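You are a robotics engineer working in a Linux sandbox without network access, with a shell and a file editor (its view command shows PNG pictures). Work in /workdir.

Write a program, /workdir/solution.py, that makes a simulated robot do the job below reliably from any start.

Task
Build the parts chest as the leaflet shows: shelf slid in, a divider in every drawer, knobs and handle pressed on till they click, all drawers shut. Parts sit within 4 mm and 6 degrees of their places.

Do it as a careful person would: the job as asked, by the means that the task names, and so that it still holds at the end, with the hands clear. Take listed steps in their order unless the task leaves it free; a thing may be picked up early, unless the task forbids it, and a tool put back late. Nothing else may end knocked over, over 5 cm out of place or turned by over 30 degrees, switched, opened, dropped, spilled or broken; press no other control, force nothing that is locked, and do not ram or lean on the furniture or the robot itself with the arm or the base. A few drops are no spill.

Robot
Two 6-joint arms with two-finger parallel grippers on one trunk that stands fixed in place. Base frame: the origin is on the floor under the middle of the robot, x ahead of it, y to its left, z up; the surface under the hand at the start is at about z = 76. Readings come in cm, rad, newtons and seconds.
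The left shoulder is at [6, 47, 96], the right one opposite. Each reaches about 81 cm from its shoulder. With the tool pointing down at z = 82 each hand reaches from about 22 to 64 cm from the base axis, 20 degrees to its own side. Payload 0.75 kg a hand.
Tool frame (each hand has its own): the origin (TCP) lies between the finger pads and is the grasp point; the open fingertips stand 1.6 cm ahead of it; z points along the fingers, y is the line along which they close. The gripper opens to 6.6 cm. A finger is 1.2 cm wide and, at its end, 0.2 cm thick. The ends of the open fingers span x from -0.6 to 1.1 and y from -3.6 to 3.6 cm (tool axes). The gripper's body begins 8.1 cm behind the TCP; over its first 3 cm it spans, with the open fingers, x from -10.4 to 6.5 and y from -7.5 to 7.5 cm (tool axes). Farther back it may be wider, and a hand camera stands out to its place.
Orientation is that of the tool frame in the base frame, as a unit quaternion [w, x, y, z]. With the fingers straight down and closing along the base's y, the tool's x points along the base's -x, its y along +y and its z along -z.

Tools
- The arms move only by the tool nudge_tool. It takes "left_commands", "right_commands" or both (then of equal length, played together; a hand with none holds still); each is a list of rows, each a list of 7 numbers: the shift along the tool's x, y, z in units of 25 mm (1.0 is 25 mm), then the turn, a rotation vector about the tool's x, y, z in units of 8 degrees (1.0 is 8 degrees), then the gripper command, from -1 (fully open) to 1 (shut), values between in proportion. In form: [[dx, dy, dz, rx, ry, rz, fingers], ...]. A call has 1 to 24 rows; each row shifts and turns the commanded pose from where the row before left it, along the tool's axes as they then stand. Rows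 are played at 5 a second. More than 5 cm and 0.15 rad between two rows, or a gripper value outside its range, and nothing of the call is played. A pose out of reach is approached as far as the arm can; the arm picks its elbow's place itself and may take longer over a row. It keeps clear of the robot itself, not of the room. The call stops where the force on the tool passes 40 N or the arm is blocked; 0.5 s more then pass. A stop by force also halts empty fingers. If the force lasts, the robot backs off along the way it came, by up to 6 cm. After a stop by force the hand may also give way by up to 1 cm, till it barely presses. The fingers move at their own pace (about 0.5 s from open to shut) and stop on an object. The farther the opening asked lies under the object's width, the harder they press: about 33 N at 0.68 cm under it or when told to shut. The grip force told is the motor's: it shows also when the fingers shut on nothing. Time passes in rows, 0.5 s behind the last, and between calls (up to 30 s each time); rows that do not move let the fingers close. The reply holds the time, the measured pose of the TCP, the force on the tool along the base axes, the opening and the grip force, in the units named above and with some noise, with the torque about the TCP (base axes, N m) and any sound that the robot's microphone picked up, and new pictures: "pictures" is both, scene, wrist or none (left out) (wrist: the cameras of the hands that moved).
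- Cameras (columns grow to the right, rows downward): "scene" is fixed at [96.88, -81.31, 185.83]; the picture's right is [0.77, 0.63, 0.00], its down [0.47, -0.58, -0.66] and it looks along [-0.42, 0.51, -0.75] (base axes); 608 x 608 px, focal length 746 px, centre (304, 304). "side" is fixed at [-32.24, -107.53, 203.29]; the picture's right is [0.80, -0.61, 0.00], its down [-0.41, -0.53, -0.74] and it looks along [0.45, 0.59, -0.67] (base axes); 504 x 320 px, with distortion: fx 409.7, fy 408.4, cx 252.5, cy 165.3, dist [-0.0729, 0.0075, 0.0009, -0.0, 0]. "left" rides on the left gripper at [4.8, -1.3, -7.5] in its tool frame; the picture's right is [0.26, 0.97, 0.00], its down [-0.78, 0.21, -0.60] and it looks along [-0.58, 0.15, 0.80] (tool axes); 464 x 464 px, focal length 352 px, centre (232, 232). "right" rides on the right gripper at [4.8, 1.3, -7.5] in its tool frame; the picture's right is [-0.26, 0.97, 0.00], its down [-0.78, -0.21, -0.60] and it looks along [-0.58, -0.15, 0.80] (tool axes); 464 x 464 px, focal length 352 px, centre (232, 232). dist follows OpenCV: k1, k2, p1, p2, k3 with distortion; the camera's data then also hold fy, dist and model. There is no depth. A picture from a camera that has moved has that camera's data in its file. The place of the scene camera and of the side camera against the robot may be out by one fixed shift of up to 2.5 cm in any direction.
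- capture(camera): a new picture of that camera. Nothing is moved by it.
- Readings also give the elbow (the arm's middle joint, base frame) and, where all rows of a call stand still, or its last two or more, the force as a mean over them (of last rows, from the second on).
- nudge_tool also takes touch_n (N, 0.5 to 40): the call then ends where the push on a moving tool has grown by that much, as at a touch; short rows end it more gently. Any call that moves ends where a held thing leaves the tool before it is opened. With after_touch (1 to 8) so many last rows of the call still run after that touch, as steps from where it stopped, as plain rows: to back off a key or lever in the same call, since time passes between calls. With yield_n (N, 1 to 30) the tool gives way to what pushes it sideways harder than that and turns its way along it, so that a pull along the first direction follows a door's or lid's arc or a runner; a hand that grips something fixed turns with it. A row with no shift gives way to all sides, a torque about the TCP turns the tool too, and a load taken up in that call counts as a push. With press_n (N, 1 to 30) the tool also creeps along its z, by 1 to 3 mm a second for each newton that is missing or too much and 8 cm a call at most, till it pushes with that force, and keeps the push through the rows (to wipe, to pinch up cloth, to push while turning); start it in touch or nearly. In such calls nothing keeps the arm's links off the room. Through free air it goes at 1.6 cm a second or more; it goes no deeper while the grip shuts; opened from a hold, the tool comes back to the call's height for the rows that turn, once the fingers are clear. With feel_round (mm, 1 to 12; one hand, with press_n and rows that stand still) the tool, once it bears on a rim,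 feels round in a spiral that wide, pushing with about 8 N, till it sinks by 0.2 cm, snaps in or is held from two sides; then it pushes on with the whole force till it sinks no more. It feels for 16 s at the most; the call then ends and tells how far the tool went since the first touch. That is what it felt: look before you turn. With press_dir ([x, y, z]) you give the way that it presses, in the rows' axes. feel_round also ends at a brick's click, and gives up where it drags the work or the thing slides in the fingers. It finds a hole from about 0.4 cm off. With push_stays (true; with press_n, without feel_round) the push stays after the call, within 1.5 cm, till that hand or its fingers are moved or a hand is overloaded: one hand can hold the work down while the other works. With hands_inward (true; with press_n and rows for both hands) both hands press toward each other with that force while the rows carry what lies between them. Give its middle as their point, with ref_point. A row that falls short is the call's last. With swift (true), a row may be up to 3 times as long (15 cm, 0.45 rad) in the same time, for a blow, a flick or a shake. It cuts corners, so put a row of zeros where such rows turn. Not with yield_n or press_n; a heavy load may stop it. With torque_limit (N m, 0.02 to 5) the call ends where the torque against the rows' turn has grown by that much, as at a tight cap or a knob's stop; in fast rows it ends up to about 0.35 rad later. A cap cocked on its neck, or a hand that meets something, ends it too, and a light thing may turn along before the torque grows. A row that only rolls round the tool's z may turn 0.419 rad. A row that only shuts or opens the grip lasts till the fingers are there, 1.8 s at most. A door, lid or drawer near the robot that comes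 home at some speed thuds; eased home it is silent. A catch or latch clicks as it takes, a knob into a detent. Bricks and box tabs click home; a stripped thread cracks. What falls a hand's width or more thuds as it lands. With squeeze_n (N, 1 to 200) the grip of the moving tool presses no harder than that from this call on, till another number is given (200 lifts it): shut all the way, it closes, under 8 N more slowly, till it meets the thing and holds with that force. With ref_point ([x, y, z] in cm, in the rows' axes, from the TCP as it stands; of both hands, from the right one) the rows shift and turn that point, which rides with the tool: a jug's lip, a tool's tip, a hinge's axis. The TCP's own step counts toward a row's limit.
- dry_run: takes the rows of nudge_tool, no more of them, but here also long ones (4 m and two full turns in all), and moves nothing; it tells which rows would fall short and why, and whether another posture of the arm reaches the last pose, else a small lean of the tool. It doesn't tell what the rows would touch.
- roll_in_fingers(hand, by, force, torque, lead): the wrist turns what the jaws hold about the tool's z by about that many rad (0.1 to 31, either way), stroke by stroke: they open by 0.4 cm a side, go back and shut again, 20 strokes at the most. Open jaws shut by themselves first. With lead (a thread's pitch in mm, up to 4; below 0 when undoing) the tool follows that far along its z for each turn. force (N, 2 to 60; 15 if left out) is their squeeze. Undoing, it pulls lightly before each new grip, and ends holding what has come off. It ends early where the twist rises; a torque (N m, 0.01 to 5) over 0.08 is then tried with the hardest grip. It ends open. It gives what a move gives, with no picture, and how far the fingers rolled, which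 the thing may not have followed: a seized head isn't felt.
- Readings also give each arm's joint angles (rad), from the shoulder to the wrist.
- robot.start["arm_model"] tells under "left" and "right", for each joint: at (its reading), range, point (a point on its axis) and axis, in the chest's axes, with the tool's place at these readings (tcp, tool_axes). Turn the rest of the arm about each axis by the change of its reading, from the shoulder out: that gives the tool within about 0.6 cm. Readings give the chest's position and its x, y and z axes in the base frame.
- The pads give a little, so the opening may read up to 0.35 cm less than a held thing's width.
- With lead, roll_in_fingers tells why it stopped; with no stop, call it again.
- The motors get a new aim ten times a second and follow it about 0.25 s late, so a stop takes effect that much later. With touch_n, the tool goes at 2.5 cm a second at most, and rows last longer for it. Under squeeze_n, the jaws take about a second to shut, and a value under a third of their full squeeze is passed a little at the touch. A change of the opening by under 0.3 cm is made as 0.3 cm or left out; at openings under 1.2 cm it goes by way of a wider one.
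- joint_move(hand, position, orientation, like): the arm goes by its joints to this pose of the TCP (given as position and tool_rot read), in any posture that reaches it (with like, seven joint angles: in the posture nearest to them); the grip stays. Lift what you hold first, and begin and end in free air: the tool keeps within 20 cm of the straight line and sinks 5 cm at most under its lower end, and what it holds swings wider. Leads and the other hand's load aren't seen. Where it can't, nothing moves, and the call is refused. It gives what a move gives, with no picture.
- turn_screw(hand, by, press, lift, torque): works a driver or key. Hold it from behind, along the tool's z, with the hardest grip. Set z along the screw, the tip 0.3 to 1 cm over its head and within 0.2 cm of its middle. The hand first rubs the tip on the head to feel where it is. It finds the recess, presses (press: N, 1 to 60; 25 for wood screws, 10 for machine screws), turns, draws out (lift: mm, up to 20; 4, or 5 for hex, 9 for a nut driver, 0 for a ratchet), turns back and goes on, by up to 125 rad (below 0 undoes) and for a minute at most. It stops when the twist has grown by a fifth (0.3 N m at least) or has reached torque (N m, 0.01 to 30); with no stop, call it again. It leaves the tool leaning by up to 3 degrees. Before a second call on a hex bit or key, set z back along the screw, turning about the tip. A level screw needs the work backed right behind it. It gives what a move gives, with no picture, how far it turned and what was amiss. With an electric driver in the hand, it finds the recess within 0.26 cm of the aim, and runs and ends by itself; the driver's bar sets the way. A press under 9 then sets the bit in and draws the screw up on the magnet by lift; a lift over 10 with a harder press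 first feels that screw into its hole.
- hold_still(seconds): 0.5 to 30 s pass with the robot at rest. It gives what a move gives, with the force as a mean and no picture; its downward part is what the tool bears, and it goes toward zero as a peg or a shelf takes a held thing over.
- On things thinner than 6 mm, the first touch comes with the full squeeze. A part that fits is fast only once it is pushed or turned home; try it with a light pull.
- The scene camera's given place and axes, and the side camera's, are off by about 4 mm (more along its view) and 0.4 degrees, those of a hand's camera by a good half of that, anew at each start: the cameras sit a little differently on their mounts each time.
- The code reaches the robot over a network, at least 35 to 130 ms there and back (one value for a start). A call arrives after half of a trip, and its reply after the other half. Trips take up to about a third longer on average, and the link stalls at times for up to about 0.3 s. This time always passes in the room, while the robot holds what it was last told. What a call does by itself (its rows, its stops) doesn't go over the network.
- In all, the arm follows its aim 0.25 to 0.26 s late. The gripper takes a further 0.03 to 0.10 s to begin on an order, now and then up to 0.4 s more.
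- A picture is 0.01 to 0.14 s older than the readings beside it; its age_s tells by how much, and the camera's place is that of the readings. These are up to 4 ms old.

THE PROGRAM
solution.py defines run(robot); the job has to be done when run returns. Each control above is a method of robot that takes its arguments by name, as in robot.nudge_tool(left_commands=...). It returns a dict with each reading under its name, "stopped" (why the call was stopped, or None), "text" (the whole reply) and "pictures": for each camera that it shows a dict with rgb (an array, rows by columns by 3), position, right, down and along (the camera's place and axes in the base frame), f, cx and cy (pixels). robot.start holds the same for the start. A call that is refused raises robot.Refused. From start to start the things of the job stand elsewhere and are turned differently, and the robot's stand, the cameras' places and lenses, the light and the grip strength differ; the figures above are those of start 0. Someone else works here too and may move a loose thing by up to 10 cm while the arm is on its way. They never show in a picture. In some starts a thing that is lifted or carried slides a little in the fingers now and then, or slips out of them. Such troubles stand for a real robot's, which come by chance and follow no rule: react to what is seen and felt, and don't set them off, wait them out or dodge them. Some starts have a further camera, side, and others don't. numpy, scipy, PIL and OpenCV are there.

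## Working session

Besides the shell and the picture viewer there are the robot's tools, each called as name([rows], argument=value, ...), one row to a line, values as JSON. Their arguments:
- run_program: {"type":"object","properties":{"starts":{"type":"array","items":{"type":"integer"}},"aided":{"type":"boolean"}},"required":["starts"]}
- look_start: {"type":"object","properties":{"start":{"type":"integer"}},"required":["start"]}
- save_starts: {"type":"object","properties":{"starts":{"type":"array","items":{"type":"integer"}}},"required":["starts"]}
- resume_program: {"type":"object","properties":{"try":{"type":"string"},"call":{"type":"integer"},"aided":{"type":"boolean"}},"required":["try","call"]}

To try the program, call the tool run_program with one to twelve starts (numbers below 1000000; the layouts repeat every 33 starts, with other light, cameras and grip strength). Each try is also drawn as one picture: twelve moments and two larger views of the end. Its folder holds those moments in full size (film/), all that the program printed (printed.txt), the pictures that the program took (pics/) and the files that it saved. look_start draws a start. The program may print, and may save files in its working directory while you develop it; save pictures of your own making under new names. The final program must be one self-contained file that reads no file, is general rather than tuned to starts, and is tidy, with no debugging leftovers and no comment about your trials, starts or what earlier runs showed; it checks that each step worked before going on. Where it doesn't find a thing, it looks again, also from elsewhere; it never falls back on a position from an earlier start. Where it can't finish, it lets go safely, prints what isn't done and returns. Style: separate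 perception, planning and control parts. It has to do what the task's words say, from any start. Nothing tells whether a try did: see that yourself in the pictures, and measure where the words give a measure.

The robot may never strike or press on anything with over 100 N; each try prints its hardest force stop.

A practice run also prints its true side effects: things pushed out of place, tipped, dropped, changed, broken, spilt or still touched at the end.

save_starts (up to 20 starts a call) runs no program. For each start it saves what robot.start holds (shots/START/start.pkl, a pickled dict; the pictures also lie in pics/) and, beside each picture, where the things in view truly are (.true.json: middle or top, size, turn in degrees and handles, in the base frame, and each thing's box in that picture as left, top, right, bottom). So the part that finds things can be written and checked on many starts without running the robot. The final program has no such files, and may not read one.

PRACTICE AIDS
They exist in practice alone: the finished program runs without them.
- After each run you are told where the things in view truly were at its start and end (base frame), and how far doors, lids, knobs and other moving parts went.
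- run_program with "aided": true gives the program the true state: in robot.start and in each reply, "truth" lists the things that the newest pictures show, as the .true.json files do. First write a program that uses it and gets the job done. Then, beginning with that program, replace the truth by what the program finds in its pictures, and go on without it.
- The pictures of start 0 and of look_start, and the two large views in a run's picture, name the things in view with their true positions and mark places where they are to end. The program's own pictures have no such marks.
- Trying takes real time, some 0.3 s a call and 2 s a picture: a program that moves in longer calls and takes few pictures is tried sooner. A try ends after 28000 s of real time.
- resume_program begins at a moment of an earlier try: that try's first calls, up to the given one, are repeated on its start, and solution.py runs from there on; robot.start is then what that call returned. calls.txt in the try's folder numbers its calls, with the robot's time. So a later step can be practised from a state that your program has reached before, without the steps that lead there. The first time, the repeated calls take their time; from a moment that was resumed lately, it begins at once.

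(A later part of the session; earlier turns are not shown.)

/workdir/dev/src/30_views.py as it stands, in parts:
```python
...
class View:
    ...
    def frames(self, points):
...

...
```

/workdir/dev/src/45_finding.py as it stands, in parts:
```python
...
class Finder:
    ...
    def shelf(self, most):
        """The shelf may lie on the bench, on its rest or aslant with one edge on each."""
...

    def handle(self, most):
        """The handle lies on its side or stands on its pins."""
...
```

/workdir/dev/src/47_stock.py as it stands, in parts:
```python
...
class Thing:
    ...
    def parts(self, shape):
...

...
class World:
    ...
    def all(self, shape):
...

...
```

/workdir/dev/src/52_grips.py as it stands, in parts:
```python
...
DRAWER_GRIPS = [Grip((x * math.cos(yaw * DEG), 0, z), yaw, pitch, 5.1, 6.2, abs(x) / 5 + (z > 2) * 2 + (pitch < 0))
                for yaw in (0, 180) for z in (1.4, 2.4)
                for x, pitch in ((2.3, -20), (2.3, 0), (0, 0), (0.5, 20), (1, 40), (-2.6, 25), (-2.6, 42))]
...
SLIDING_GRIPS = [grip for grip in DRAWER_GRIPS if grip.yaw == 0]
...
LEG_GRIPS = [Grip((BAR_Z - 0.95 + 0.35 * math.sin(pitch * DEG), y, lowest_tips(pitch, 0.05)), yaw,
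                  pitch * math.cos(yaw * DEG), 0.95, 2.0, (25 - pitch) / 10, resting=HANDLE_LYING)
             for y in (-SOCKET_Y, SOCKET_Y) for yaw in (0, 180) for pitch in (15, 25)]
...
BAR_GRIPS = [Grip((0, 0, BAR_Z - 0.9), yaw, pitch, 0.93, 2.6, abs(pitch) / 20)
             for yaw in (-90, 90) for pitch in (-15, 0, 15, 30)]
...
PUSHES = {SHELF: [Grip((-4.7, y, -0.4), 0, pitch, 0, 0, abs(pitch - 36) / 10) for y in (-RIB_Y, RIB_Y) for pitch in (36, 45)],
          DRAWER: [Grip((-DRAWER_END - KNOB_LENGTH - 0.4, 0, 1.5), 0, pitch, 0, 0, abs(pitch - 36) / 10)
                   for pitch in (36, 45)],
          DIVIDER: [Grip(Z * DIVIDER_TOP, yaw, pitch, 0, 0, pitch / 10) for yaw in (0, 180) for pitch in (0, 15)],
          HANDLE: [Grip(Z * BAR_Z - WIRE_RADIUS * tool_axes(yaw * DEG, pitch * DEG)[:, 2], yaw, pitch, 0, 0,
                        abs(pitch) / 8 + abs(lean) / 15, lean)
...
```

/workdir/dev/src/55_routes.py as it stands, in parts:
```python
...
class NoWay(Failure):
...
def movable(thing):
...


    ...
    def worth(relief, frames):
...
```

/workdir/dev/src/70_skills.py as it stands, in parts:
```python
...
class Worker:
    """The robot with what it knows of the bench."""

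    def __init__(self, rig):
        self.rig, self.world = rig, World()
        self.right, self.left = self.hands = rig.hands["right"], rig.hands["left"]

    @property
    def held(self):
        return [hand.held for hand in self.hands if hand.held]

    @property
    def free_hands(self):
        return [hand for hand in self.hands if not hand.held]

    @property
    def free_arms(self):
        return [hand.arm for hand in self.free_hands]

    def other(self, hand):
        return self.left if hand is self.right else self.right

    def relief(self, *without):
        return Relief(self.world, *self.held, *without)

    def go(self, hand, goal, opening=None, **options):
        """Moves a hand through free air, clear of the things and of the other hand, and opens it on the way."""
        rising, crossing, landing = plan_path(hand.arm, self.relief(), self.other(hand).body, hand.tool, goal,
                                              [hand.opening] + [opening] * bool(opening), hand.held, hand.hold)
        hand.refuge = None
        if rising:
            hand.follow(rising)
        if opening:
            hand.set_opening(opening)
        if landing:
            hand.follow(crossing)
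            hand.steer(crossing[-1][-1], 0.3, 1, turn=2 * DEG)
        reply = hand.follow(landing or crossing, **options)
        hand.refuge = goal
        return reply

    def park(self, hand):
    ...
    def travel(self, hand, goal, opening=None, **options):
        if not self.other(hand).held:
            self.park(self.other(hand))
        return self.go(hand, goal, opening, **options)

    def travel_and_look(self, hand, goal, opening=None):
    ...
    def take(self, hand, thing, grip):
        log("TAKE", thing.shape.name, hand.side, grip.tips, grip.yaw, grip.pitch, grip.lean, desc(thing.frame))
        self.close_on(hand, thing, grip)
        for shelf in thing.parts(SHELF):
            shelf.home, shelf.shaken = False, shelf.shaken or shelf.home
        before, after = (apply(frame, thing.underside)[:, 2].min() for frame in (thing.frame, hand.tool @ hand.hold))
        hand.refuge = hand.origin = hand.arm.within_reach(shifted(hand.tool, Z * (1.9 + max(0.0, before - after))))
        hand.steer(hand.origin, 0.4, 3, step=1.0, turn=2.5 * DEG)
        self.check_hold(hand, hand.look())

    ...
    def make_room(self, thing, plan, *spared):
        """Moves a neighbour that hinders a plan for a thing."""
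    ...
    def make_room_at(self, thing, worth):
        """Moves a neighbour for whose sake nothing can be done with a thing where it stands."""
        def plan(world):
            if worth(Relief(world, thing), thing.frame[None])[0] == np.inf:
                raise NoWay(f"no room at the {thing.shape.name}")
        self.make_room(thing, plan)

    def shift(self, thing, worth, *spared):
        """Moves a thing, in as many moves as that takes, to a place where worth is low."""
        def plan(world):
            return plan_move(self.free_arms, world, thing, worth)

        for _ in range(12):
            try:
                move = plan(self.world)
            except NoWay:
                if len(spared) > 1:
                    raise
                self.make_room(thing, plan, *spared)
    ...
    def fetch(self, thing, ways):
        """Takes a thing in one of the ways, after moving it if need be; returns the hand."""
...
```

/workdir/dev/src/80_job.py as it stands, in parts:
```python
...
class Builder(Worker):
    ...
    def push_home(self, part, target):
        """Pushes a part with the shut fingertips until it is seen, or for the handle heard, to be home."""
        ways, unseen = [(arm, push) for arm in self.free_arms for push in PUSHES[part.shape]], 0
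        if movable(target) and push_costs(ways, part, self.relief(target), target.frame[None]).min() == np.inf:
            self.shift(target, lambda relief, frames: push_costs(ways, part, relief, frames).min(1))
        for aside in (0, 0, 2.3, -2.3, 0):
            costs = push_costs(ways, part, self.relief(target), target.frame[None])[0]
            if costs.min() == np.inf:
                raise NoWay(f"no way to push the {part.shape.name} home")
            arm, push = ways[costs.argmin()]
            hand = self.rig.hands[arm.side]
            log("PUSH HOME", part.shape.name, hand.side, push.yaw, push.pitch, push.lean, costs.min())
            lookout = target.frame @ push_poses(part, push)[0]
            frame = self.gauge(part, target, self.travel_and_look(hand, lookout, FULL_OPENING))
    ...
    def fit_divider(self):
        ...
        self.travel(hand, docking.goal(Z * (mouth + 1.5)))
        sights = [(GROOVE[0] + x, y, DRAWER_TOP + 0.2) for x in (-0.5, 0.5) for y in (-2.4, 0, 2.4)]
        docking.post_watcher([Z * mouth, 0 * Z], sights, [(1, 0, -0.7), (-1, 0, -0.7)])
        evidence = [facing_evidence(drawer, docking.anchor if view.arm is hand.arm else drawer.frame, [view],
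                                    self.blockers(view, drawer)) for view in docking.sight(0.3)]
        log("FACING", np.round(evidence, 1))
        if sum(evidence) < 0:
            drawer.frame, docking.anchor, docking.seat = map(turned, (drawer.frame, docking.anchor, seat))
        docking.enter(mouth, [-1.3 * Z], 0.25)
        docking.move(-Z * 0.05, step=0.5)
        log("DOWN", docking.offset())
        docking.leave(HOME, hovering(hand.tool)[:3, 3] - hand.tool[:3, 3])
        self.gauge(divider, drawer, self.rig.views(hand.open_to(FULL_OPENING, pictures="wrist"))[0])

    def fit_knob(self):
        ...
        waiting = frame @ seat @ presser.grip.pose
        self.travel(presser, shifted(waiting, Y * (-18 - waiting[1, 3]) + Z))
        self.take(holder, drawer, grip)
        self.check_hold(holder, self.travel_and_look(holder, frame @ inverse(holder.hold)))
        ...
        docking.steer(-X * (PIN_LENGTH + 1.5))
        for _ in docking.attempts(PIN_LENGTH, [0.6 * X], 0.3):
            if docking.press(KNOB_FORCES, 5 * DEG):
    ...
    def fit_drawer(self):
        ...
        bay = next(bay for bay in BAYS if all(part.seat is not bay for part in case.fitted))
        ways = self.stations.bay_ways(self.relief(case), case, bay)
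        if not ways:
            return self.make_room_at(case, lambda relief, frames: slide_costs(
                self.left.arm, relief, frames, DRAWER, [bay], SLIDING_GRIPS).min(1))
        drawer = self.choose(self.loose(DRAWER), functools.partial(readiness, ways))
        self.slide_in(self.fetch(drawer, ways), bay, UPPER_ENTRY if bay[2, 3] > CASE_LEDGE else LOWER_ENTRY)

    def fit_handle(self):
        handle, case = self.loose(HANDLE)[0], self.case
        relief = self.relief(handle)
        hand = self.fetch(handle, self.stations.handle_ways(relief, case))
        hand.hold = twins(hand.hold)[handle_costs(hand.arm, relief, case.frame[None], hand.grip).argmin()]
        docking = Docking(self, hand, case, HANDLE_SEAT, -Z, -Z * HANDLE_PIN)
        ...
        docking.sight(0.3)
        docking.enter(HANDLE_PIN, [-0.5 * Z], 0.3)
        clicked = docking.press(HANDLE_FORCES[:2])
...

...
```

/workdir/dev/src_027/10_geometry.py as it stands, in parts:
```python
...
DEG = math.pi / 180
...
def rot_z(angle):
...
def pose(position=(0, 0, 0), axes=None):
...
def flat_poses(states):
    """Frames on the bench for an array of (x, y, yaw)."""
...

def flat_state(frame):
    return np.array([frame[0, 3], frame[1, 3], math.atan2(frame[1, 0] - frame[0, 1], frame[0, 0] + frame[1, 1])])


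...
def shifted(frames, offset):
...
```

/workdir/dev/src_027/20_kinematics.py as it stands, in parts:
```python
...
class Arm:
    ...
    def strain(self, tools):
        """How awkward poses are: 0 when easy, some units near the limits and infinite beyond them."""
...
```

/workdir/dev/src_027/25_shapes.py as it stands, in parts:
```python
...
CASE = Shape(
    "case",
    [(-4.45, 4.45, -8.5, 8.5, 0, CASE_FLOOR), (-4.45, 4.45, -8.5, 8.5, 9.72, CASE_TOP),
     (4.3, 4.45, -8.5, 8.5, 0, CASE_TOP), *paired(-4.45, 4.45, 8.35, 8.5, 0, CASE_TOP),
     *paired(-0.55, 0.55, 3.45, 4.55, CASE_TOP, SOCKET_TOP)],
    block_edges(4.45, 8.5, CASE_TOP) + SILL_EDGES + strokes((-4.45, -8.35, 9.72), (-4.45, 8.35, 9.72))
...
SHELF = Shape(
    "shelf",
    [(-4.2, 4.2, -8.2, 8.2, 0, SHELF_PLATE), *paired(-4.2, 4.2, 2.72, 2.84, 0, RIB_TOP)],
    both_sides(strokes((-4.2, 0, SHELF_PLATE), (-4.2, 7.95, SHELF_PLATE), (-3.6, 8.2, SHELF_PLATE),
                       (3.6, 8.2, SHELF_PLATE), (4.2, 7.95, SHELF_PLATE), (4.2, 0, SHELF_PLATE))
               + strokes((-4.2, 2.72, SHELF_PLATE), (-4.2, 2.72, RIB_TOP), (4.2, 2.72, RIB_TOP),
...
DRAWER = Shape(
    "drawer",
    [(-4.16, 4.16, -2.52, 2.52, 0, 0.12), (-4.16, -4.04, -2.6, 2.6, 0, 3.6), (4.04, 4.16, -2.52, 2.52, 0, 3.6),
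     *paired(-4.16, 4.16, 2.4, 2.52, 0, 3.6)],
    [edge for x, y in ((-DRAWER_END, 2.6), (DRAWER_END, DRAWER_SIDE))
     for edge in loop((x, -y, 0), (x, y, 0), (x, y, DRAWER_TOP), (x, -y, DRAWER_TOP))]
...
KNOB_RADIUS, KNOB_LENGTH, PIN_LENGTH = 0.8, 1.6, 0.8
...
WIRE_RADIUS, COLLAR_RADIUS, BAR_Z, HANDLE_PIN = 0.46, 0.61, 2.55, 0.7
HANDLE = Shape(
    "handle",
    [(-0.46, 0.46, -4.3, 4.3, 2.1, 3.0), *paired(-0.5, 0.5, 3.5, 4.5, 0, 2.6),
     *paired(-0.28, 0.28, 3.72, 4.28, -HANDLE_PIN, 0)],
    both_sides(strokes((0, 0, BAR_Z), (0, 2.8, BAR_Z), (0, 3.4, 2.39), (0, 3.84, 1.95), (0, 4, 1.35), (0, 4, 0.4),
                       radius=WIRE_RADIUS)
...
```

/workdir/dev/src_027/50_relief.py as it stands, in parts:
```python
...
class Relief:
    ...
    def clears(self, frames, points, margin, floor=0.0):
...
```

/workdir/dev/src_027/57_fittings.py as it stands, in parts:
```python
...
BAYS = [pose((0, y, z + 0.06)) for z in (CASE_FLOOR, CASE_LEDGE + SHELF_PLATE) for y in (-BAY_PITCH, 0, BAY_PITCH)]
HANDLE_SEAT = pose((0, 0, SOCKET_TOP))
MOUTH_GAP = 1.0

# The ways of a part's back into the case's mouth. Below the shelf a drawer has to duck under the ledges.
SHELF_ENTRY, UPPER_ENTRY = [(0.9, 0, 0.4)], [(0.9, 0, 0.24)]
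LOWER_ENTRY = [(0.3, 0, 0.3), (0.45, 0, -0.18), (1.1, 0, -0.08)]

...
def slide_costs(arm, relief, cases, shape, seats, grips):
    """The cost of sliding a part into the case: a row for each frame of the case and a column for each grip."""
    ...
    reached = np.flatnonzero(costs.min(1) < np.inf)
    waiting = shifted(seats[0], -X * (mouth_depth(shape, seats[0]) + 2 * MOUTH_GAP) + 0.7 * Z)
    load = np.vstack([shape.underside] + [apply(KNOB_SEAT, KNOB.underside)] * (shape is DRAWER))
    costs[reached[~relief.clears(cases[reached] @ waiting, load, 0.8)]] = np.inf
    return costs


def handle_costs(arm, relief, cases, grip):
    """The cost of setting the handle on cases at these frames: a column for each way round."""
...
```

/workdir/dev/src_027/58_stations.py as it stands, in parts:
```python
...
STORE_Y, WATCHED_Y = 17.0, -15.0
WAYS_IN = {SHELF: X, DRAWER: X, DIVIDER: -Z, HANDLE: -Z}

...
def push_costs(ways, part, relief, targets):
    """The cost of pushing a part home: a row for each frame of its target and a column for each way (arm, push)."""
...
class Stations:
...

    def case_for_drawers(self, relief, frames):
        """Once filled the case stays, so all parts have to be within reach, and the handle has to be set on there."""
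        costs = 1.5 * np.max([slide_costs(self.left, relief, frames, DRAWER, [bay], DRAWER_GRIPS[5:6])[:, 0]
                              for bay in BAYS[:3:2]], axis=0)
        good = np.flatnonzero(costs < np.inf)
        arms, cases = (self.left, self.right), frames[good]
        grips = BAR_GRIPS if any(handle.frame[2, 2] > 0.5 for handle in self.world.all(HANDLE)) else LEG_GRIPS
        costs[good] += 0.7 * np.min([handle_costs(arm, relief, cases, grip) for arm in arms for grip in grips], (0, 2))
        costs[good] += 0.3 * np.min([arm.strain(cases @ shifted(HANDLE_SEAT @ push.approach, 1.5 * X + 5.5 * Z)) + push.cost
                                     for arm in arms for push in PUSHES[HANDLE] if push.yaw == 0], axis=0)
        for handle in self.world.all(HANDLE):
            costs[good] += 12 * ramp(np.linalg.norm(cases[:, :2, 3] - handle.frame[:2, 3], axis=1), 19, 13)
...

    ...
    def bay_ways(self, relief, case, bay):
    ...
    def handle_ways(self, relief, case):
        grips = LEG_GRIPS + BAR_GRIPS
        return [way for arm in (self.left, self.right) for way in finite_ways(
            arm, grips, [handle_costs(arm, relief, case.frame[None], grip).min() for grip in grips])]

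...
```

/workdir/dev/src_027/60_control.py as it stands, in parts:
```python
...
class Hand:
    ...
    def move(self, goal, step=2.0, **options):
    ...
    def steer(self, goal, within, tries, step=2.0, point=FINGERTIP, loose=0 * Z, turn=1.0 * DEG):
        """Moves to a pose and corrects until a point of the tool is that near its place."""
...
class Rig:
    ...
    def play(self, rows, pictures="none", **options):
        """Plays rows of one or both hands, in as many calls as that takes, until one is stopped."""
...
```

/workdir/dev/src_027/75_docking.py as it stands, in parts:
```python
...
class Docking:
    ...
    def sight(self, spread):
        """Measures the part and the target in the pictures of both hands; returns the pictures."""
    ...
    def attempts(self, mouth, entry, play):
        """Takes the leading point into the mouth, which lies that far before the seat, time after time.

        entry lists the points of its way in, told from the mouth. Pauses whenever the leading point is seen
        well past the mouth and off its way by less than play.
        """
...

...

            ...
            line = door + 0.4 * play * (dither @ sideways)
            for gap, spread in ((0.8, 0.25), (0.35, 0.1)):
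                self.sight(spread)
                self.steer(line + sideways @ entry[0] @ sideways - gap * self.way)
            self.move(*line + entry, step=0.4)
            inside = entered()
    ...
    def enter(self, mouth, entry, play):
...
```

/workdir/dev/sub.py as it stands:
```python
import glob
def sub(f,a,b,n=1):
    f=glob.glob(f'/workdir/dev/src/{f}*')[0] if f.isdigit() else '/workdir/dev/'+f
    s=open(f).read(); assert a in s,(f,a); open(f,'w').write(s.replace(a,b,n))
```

```bash
cd /workdir/dev; cat > /tmp/ed.py <<'E'
from sub import sub
sub('57','''# The ways of a part's back into the case's mouth. Below the shelf a drawer has to duck under the ledges.
SHELF_ENTRY, UPPER_ENTRY = [(0.9, 0, 0.4)], [(0.9, 0, 0.24)]
LOWER_ENTRY = [(0.3, 0, 0.3), (0.45, 0, -0.18), (1.1, 0, -0.08)]''','''# The ways of a part's back into the case's mouth. Below the shelf a drawer has to duck under the ledges.
SHELF_ENTRY, UPPER_ENTRY = [(-0.35, 0, 0.4), (0.9, 0, 0.4)], [(-0.15, 0, 0.31), (0.85, 0, 0.33)]
LOWER_ENTRY = [(-0.35, 0.07, 0.3), (0.3, 0.09, 0.3), (0.45, 0.07, -0.18), (1.1, 0.04, -0.08)]''')
sub('57','''2 * MOUTH_GAP) + 0.7 * Z)''','''2 * MOUTH_GAP) + 0.9 * Z)''')
sub('57','''    costs[reached[~relief.clears(cases[reached] @ waiting, load, 0.8)]] = np.inf''','''    level = flat_poses(flat_state(cases[reached]))
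    costs[reached[~relief.clears(level @ waiting, load, 0.8)]] = np.inf''')
sub('10','''def flat_state(frame):
    return np.array([frame[0, 3], frame[1, 3], math.atan2(frame[1, 0] - frame[0, 1], frame[0, 0] + frame[1, 1])])''','''def flat_state(frames):
    yaws = np.arctan2(frames[..., 1, 0] - frames[..., 0, 1], frames[..., 0, 0] + frames[..., 1, 1])
    return np.stack([frames[..., 0, 3], frames[..., 1, 3], yaws], -1)''')
sub('75','''        entry lists the points of its way in, told from the mouth. Pauses whenever the leading point is seen
        well past the mouth and off its way by less than play.''','''        entry lists the points of its way in, told from the mouth; it is lined up at the first. Pauses whenever
        the leading point is seen well past the mouth and off its way by less than play.''')
sub('75','''            for gap, spread in ((0.8, 0.25), (0.35, 0.1)):
                self.sight(spread)
                self.steer(line + sideways @ entry[0] @ sideways - gap * self.way)
            self.move(*line + entry, step=0.4)''','''            for back, spread in ((0.5, 0.25), (0, 0.1)):
                self.sight(spread)
                self.steer(line + entry[0] - back * self.way)
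            self.move(*line + entry[1:], step=0.4)''')
sub('80','docking.enter(mouth, [-1.3 * Z], 0.25)','docking.enter(mouth, [0.35 * Z, -1.3 * Z], 0.25)')
sub('80','docking.attempts(PIN_LENGTH, [0.6 * X], 0.3)','docking.attempts(PIN_LENGTH, [-0.35 * X, 0.6 * X], 0.3)')
sub('80','docking.enter(HANDLE_PIN, [-0.5 * Z], 0.3)','docking.enter(HANDLE_PIN, [0.35 * Z, -0.5 * Z], 0.3)')

sub('58','''WAYS_IN =''','''# How the case may creep over the bench while the drawers are pushed in
CREEPS = [pose(2.5 * X, rot_z(yaw * DEG)) for yaw in (-7, 3)]
WAYS_IN =''')
sub('58','''    def case_for_drawers(self, relief, frames):
        """Once filled the case stays, so all parts have to be within reach, and the handle has to be set on there."""
        costs = 1.5 * np.max([slide_costs(self.left, relief, frames, DRAWER, [bay], DRAWER_GRIPS[5:6])[:, 0]
                              for bay in BAYS[:3:2]], axis=0)
        good = np.flatnonzero(costs < np.inf)
        arms, cases = (self.left, self.right), frames[good]
        grips = BAR_GRIPS if any(handle.frame[2, 2] > 0.5 for handle in self.world.all(HANDLE)) else LEG_GRIPS
        costs[good] += 0.7 * np.min([handle_costs(arm, relief, cases, grip) for arm in arms for grip in grips], (0, 2))
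        costs[good] += 0.3 * np.min([arm.strain(cases @ shifted(HANDLE_SEAT @ push.approach, 1.5 * X + 5.5 * Z)) + push.cost
                                     for arm in arms for push in PUSHES[HANDLE] if push.yaw == 0], axis=0)
        for handle''','''    @property
    def handle_grips(self):
        return BAR_GRIPS if any(handle.frame[2, 2] > 0.5 for handle in self.world.all(HANDLE)) else LEG_GRIPS

    def case_for_handle(self, relief, frames):
        arms = (self.left, self.right)
        setting = np.min([handle_costs(arm, relief, frames, grip) for arm in arms for grip in self.handle_grips], (0, 2))
        pushing = np.min([arm.strain(frames @ shifted(HANDLE_SEAT @ push.approach, 4 * Z)) + push.cost
                          for arm in arms for push in PUSHES[HANDLE] if push.yaw == 0], axis=0)
        return 0.7 * setting + 0.3 * pushing

    def filling_costs(self, relief, frames):
        costs = 1.5 * np.max([slide_costs(self.left, relief, frames, DRAWER, [bay], DRAWER_GRIPS[5:6])[:, 0]
                              for bay in BAYS[:3:2]], axis=0)
        good = np.flatnonzero(costs < np.inf)
        costs[good] += self.case_for_handle(relief, frames[good])
        costs[good[~relief.clears(frames[good], CASE.underside, 0.2, -1.0)]] = np.inf
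        return costs

    def case_for_drawers(self, relief, frames):
        """Once filled the case stays, so all parts have to be within reach, and the handle has to be set on there."""
        costs = self.filling_costs(relief, frames)
        good = np.flatnonzero(costs < np.inf)
        cases = frames[good]
        costs[good] += np.sum([np.clip(self.filling_costs(relief, cases @ creep) - costs[good], 0, 20) / 3
                               for creep in CREEPS], axis=0)
        for handle''')
sub('58','''        grips = LEG_GRIPS + BAR_GRIPS
        return''','''        grips = LEG_GRIPS + BAR_GRIPS * (self.handle_grips is BAR_GRIPS)
        return''')

sub('70','''        self.make_room(thing, plan)

''','''        self.make_room(thing, plan)

    def open_up(self, thing, worth):
        """If nothing can be done with a thing where it stands, moves a neighbour or, failing that, the thing."""
        for _ in range(4):
            if worth(self.relief(thing), thing.frame[None])[0] < np.inf:
                return
            try:
                self.make_room_at(thing, worth)
            except NoWay:
                self.shift(thing, worth)

''')
sub('70','''        for shelf in thing.parts(SHELF):
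            shelf.home, shelf.shaken = False, shelf.shaken or shelf.home
''','''        for part in thing.parts(SHELF) + thing.parts(DRAWER):
            part.home, part.shaken = False, (part.shaken or part.home) and not thing.parts(DRAWER)
''')
sub('70','''        if not self.other(hand).held:
            self.park(self.other(hand))
        return''','''        if not self.other(hand).held:
            with contextlib.suppress(NoWay):
                self.park(self.other(hand))
        return''')
sub('80','''        if movable(target) and push_costs(ways, part, self.relief(target), target.frame[None]).min() == np.inf:
            self.shift(target, lambda relief, frames: push_costs(ways, part, relief, frames).min(1))
''','''        self.open_up(target, lambda relief, frames: push_costs(ways, part, relief, frames).min(1))
''')
sub('80','''        ways = self.stations.bay_ways(self.relief(case), case, bay)
        if not ways:
            return self.make_room_at(case, lambda relief, frames: slide_costs(
                self.left.arm, relief, frames, DRAWER, [bay], SLIDING_GRIPS).min(1))
''','''        ways = self.stations.bay_ways(self.relief(case), case, bay)
        if not ways:
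            return self.open_up(case, lambda relief, frames: slide_costs(
                self.left.arm, relief, frames, DRAWER, [bay], SLIDING_GRIPS).min(1))
''')
sub('80','''        relief = self.relief(handle)
        hand = self.fetch(handle, self.stations.handle_ways(relief, case))
''','''        self.open_up(case, self.stations.case_for_handle)
        relief = self.relief(handle)
        hand = self.fetch(handle, self.stations.handle_ways(relief, case))
''')
E
PYTHONPATH=. python3 /tmp/ed.py; grep -n "underside" src/25* ; sed -n 1,58p src/25*; cat simall.sh
```

```text
29:    def underside(self):
# ---------------------------------------------------------------------------
# The parts' shapes. A part's x runs from its front to its back, its z upward.
# ---------------------------------------------------------------------------


class Shape:
    """Solid boxes, and the edges that show in pictures, cut into short pieces.

    An edge is (start, end, radius); one with a radius is the axis of a rod whose outline shows.
    A lump is a cloud of points on a round body whose outline shows.
    """

    def __init__(self, name, boxes, edges, piece=1.0, opaque=True, lumps=()):
        self.name, self.opaque, self.lumps = name, opaque, list(lumps)
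        bounds = np.sort(np.array(boxes, float).reshape(-1, 3, 2), axis=2)
        self.centres, self.halves = bounds.mean(2), np.diff(bounds, axis=2)[..., 0] / 2
        self.low, self.high = bounds[..., 0].min(0, initial=0), bounds[..., 1].max(0, initial=0)
        self.middle = (self.low + self.high) / 2
        pieces = []
        for start, end, radius in edges:
            start, end = np.array(start, float), np.array(end, float)
            count = max(1, round(np.linalg.norm(end - start) / piece))
            pieces += [np.r_[start + (end - start) * (index + 0.5) / count, (end - start) / count, side]
                       for index in range(count) for side in {radius, -radius}]
        pieces = np.reshape(pieces, (-1, 7))
        self.points, self.spans, self.radii = pieces[:, :3], pieces[:, 3:6], pieces[:, 6]

    def underside(self):
        """Points on the bottom and round the top of the box that holds the shape."""
        xs, ys = (np.linspace(low, high, int((high - low) / 1.6) + 2) for low, high in zip(self.low, self.high[:2]))
        return np.array([(x, y, self.low[2]) for x in xs for y in ys]
                        + [(x, y, self.high[2]) for x in xs[[0, -1]] for y in ys[[0, -1]]])

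    def resting(self, attitude):
        """Its frame over the origin when it touches the ground in some attitude, and the block that it then fills."""
        half = np.abs(attitude) @ (self.high - self.middle)
        return pose(half * Z - attitude @ self.middle, attitude), block(self.name, *half * (1, 1, 2))

    def joined(self, other, offset, marked=True):
        """This shape with another set square into it, whose edges count only if it is marked."""
        whole = copy.copy(self)
        if other.opaque:
            whole.centres = np.vstack([self.centres, other.centres + offset])
            whole.halves = np.vstack([self.halves, other.halves])
        if marked:
            whole.points = np.vstack([self.points, other.points + offset])
            whole.spans, whole.radii = np.vstack([self.spans, other.spans]), np.r_[self.radii, other.radii]
            whole.lumps = self.lumps + [lump + offset for lump in other.lumps]
        return whole


def strokes(*points, radius=0.0):
    return [(start, end, radius) for start, end in zip(points, points[1:])]


def loop(*points):
    return strokes(*points, points[0])
#!/bin/bash
# simall.sh RANGE1 RANGE2
timeout 1500 python3 sim.py ${1:-0:16} a > /tmp/s0 2>&1 &
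timeout 1500 python3 sim.py ${2:-16:33} b > /tmp/s1 2>&1; wait
cat /tmp/s0 /tmp/s1 | sed "s/no way to bring the/NB/g;s/ where it is needed//g;s/>make_room//g;s/'//g" | cut -c1-210
```

```bash
cd /workdir/dev; ls; wc -l src/*; cat simall.sh
```

```text
ba.py
base0.py
build.py
cal004.pkl
cal31.pkl
crop.py
devtail.py
dv.py
e1.py
e10.py
e11.py
e2.py
e3.py
e4.py
e5.py
e6.py
e7.py
e8.py
e9.py
fit1.py
fit2.py
fv.py
fv2.py
holds.pkl
kin0.py
kn.py
kn2.py
kv.py
lay.py
lg.sh
lib.py
mont.py
plot.py
pv.py
show.py
show.sh
sim.py
simall.sh
simv.py
src
src_023
src_024
src_025
src_027
sub.py
sv.py
t.py
t1.py
t_arr.py
t_aud.py
t_cal.py
t_cal2.py
t_cal3.py
t_calls.py
t_case.py
t_chk.py
t_clut.py
t_crop.py
t_dbg.py
t_drop.py
t_edge.py
t_entry.py
t_face.py
t_find.py
t_h.py
t_h2.py
t_hf.py
t_hold.py
t_hold2.py
t_hold3.py
t_hold4.py
t_k.py
t_k2.py
t_meet.py
t_mouth.py
t_plan.py
t_plate.py
t_press.py
t_redo.py
t_right.py
t_rows.py
t_seat.py
t_take.py
t_top.py
t_w.py
t_when.py
t_wide.py
t_worlds.py
t_x.py
top.py
    19 src/00_head.py
   130 src/10_geometry.py
   136 src/20_kinematics.py
   195 src/25_shapes.py
   194 src/30_views.py
   201 src/40_edges.py
   281 src/45_finding.py
   138 src/47_stock.py
    63 src/48_closeup.py
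    76 src/50_relief.py
    99 src/52_grips.py
   261 src/55_routes.py
   212 src/56_paths.py
   130 src/57_fittings.py
   129 src/58_stations.py
   212 src/60_control.py
   351 src/70_skills.py
   161 src/75_docking.py
   277 src/80_job.py
  3265 total
#!/bin/bash
# simall.sh RANGE1 RANGE2
timeout 1500 python3 sim.py ${1:-0:16} a > /tmp/s0 2>&1 &
timeout 1500 python3 sim.py ${2:-16:33} b > /tmp/s1 2>&1; wait
cat /tmp/s0 /tmp/s1 | sed "s/no way to bring the/NB/g;s/ where it is needed//g;s/>make_room//g;s/'//g" | cut -c1-210
```

```bash
cd /workdir/dev; cat src/80*
```

```text
# ---------------------------------------------------------------------------
# Control: the steps of the leaflet
# ---------------------------------------------------------------------------

HOME = 0.25
KNOB_FORCES, HANDLE_FORCES = (7, 13, 16.5, 19), (6, 13, 20, 26, 31, 36)
PATIENCE, MOST_STEPS = 7, 120


class Builder(Worker):
    """Fits the parts together."""

    def __init__(self, rig):
        super().__init__(rig)
        self.stations = Stations(self.world, self.left.arm, self.right.arm)
        self.checked = False

    def loose(self, shape, without=None):
        """The things of a shape that are not fitted anywhere and have no part of some other shape."""
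        things = [thing for thing in self.world.all(shape) if not thing.parts(without)]
        if not things:
            raise Failure(f"no {shape.name} is found")
        return things

    @property
    def case(self):
        return self.loose(CASE)[0]

    def choose(self, things, worth):
        """The thing to do a step with. It counts as having failed until the step is done."""
        thing = self.stations.readiest(things, worth)
        thing.setbacks += 1
        return thing

    def gauge(self, part, target, view):
        """Measures how far a part is from being home; returns its target's frame as seen, or None."""
        frame = self.measure(target, view)
        short = fit_seated(part, target, frame, WAYS_IN[part.shape], view)
        if short is None:
            return None
        part.home = short < HOME and part.shape is not HANDLE
        part.frame = shifted(part.seat, -WAYS_IN[part.shape] * max(short, 0.0))
        return frame

    def push_home(self, part, target):
        """Pushes a part with the shut fingertips until it is seen, or for the handle heard, to be home."""
        ways, unseen = [(arm, push) for arm in self.free_arms for push in PUSHES[part.shape]], 0
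        self.open_up(target, lambda relief, frames: push_costs(ways, part, relief, frames).min(1))
        for aside in (0, 0, 2.3, -2.3, 0):
            costs = push_costs(ways, part, self.relief(target), target.frame[None])[0]
            if costs.min() == np.inf:
                raise NoWay(f"no way to push the {part.shape.name} home")
            arm, push = ways[costs.argmin()]
            hand = self.rig.hands[arm.side]
            log("PUSH HOME", part.shape.name, hand.side, push.yaw, push.pitch, push.lean, costs.min())
            lookout = target.frame @ push_poses(part, push)[0]
            frame = self.gauge(part, target, self.travel_and_look(hand, lookout, FULL_OPENING))
            if part.home:
                return
            if frame is None:
                arm.setbacks[push] += 1
                unseen += 1
                if unseen == 3:
                    self.world.unfit(part, target)
                    break
                continue
            frame = frame @ pose(Y * aside * (part.shape is HANDLE))
            lookout, start, end = (frame @ tool for tool in push_poses(part, push))
            hand.open_to(0)
            hand.steer(start, 0.12, 4)
            if part.shape is HANDLE:
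                hand.bear([shifted(start, -0.6 * Z)], 0.5)
                part.home = self.press([hand], -Z, apply(hand.tool, FINGERTIP), HANDLE_FORCES)
            else:
                hand.bear([end], 0.5)
                log("pushed", dd(end, hand.tool))
            part.frame = part.seat
            hand.follow([straight(hand.tool, start, 2.0), straight(start, lookout, 2.0)])
            if part.home:
                return
        raise Failure(f"the {part.shape.name} does not go home")

    def slide_in(self, hand, seat, entry):
        """Sets the part in a hand into the case's front, as deep as the fingers can follow."""
        part, case = hand.held, self.case
        docking = Docking(self, hand, case, seat, X, X * part.shape.high[0])
        mouth = mouth_depth(part.shape, seat)
        self.travel(hand, docking.goal(entry[0][2] * Z - X * (mouth + 1.6)))
        if part.shape is SHELF:
            side = self.other(hand).arm.sign
            sights = [(CASE_FRONT - back, side * 8.2, seat[2, 3] + z) for back in (0.1, 1.5) for z in (0.7, 2, 3.5)]
            docking.post_watcher([-X * mouth, -X * 2], sights, [(1, -0.5 * side, -0.5)])
        docking.enter(mouth, entry, 0.5)
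        short = shortfall(seat @ inverse(hand.hold), hand.grip.opening)
        docking.move(entry[-1][2] / 2 * Z - X * short)
        docking.sight(0.25)
        log("SLID", docking.offset(), -short)
        if -docking.offset()[0] > mouth - part.shape.high[0] - 0.5:
            raise Failure(f"the {part.shape.name} sticks in the case")
        docking.leave(-docking.offset()[0], *np.array([(-0.2, 0, 1.0), (-3.0, 0, 3.0)]) @ case.frame[:3, :3].T)

    def set_upright(self, drawer):
        self.shift(drawer, lambda relief, frames: np.where(frames[:, 2, 2] < UPRIGHT, np.inf, 0.0))

    def fit_shelf(self):
        """Afterward the bench is looked over again, for what the shelf and the case have hidden."""
        shelf, case = self.loose(SHELF)[0], self.case
        case.setbacks += 1
        self.shift(case, self.stations.case_for_shelf)
        hand = self.fetch(shelf, self.stations.shelf_ways(self.relief(case, shelf), case))
        if hand.grip.yaw:
            hand.hold = turned(hand.hold)
        self.slide_in(hand, SHELF_SEAT, SHELF_ENTRY)
        self.regroup()

    def divider_ways(self, hand):
        """The divider that the hand holds or can best take, and the ways to take it."""
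        if hand.held:
            return hand.held, [(hand.arm, hand.grip, 0.0)]
        divider = self.choose(self.loose(DIVIDER), lambda relief, frames: np.full(1, np.inf))
        costs = grip_costs(hand.arm, self.relief(divider), divider.frame[None], DIVIDER_GRIPS)[0]
        if costs.min() == np.inf:
            self.make_room_at(divider, functools.partial(readiness, [(hand.arm, grip, 0.0) for grip in DIVIDER_GRIPS]))
        return divider, finite_ways(hand.arm, DIVIDER_GRIPS, costs)

    def store_drawers(self):
        """Clears the middle of the bench of the drawers that wait for their knobs."""
        for drawer in self.world.all(DRAWER):
            if drawer.fitted and not drawer.parts(KNOB) and drawer.frame[1, 3] < STORE_Y - 2:
                self.shift(drawer, self.stations.stored(self.stations.holding_ways))

    def fit_divider(self):
        hand = self.right
        self.store_drawers()
        divider, ways = self.divider_ways(hand)
        if not ways:
            return

        def worth(relief, frames):
            return self.stations.dividing_costs(ways, relief, frames).min(1)

        drawer = self.choose(self.loose(DRAWER, DIVIDER), worth)
        self.shift(drawer, worth)
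        relief = self.relief(drawer, divider)
        if not hand.held:
            self.take(hand, divider, ways[self.stations.dividing_costs(ways, relief, drawer.frame[None]).argmin()][1])
        seat = twins(DIVIDER_SEAT)[divider_costs(hand.arm, relief, drawer.frame[None], hand.grip).argmin()]
        mouth = DRAWER_TOP - GROOVE[2]
        docking = Docking(self, hand, drawer, seat, -Z, 0 * Z)
        self.travel(hand, docking.goal(Z * (mouth + 1.5)))
        sights = [(GROOVE[0] + x, y, DRAWER_TOP + 0.2) for x in (-0.5, 0.5) for y in (-2.4, 0, 2.4)]
        docking.post_watcher([Z * mouth, 0 * Z], sights, [(1, 0, -0.7), (-1, 0, -0.7)])
        evidence = [facing_evidence(drawer, docking.anchor if view.arm is hand.arm else drawer.frame, [view],
                                    self.blockers(view, drawer)) for view in docking.sight(0.3)]
        log("FACING", np.round(evidence, 1))
        if sum(evidence) < 0:
            drawer.frame, docking.anchor, docking.seat = map(turned, (drawer.frame, docking.anchor, seat))
        docking.enter(mouth, [0.35 * Z, -1.3 * Z], 0.25)
        docking.move(-Z * 0.05, step=0.5)
        log("DOWN", docking.offset())
        docking.leave(HOME, hovering(hand.tool)[:3, 3] - hand.tool[:3, 3])
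        self.gauge(divider, drawer, self.rig.views(hand.open_to(FULL_OPENING, pictures="wrist"))[0])

    def fit_knob(self):
        stations = self.stations
        for_holding, for_pressing = (functools.partial(readiness, ways) for ways in (stations.holding_ways, stations.knob_ways))
        drawer = self.choose(self.loose(DRAWER, KNOB), for_holding)
        self.shift(drawer, for_holding)
        knob = self.choose(self.loose(KNOB), for_pressing)
        self.shift(knob, for_pressing)
        self.shift(drawer, for_holding)
        presser = self.fetch(knob, stations.knob_ways)
        holder, grip = self.best_way(drawer, stations.holding_ways)
        frame, seat = plan_meeting(holder.arm, presser.arm, self.relief(drawer), self.world.edge, grip.pose, presser.grip.pose)
        log("MEET", desc(frame), dd(KNOB_SEAT, seat))
        waiting = frame @ seat @ presser.grip.pose
        self.travel(presser, shifted(waiting, Y * (-18 - waiting[1, 3]) + Z))
        self.take(holder, drawer, grip)
        self.check_hold(holder, self.travel_and_look(holder, frame @ inverse(holder.hold)))
        docking = Docking(self, presser, drawer, seat, X, X * PIN_LENGTH)
        self.travel(presser, docking.goal(-X * 4))
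        docking.sight(0.25)
        docking.steer(-X * (PIN_LENGTH + 1.5))
        for _ in docking.attempts(PIN_LENGTH, [-0.35 * X, 0.6 * X], 0.3):
            if docking.press(KNOB_FORCES, 5 * DEG):
                break
            fingers = apply(inverse(presser.hold), finger_points(round(presser.opening, 1)))
            if fingers[np.abs(fingers[:, 2]) < 2.5, 0].max() > 0:
                raise Failure("the knob has slid too far back between the fingers")
        docking.seat = KNOB_SEAT
        docking.leave(0, Z - 5 * drawer.frame[:3, 0])
        self.park(presser)
        self.put_down(holder, stations.stored(stations.sliding_ways))

    def fit_drawer(self):
        case = self.case
        if not case.parts(DRAWER):
            self.shift(case, self.stations.case_for_drawers)
        for part in case.fitted:
            if not part.home:
                return self.push_home(part, case)
        bay = next(bay for bay in BAYS if all(part.seat is not bay for part in case.fitted))
        ways = self.stations.bay_ways(self.relief(case), case, bay)
        if not ways:
            return self.open_up(case, lambda relief, frames: slide_costs(
                self.left.arm, relief, frames, DRAWER, [bay], SLIDING_GRIPS).min(1))
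        drawer = self.choose(self.loose(DRAWER), functools.partial(readiness, ways))
        self.slide_in(self.fetch(drawer, ways), bay, UPPER_ENTRY if bay[2, 3] > CASE_LEDGE else LOWER_ENTRY)

    def fit_handle(self):
        handle, case = self.loose(HANDLE)[0], self.case
        self.open_up(case, self.stations.case_for_handle)
        relief = self.relief(handle)
        hand = self.fetch(handle, self.stations.handle_ways(relief, case))
        hand.hold = twins(hand.hold)[handle_costs(hand.arm, relief, case.frame[None], hand.grip).argmin()]
        docking = Docking(self, hand, case, HANDLE_SEAT, -Z, -Z * HANDLE_PIN)
        self.travel(hand, docking.goal(Z * 3))
        sights = [(x, y, SOCKET_TOP + 0.4) for x in (-0.6, 0.6) for y in (-SOCKET_Y, SOCKET_Y)]
        gripped = np.sign(inverse(hand.hold)[1, 3])
        docking.post_watcher([Z, 0 * Z], sights, [(x, gripped, -0.8) for x in (-0.8, 0.8)])
        docking.sight(0.3)
        docking.enter(HANDLE_PIN, [0.35 * Z, -0.5 * Z], 0.3)
        clicked = docking.press(HANDLE_FORCES[:2])
        docking.leave(0 if clicked else HOME, Z - 4 * hand.tool[:3, 2])

    def check_drawers(self):
        """Has every drawer looked at once more."""
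        for drawer in self.case.parts(DRAWER):
            drawer.home = False
        self.checked = True

    def undone(self):
        """The steps that are left, each with its name, in the leaflet's order."""
        holders = self.world.things + self.world.lost
        holders += [part for thing in holders for part in thing.parts(DRAWER)]
        steps = [("setting a drawer upright", functools.partial(self.set_upright, thing))
                 for thing in self.world.things if thing.askew and thing not in self.held]
        for shape, step in ((SHELF, self.fit_shelf), (DIVIDER, self.fit_divider), (KNOB, self.fit_knob),
                            (DRAWER, self.fit_drawer), (HANDLE, self.fit_handle)):
            fitted = [(part, target) for target in holders for part in target.parts(shape)]
            steps += [(f"pushing a {shape.name} home", functools.partial(self.push_home, part, target))
                      for part, target in fitted if not part.home and not part.shaken]
            steps += [(f"fitting a {shape.name}", step)] * (STOCK[shape] - len(fitted))
        return steps + [("checking that the drawers are shut", self.check_drawers)] * (not self.checked)

    def build(self):
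        """Does the steps one by one. After a failure it looks the bench over and goes on from what it finds."""
        failures, recovery = 0, self.survey
        for _ in range(MOST_STEPS):
            if not self.undone() or failures >= PATIENCE:
                return
            try:
                if recovery:
                    recovery()
                name, step = self.undone()[0]
                log("=====", name)
                step()
                failures, recovery = 0, None
                self.forget_setbacks()
            except Failure as failure:
                log("FAILURE", failure, where())
                failures, recovery = failures + 1, self.regroup if self.world.edge else self.survey

    def forget_setbacks(self):
        self.world.shunned.clear()
        for hand in self.hands:
            hand.arm.setbacks.clear()
        for thing in self.world.things:
            thing.setbacks = 0


def run(robot):
    builder = Builder(Rig(robot))
    builder.build()
    builder.let_go()
    left = collections.Counter(name for name, _ in builder.undone())
    print("Not done: " + ", ".join(f"{name} ({count})" for name, count in left.items()) if left else "The chest is built.")
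```

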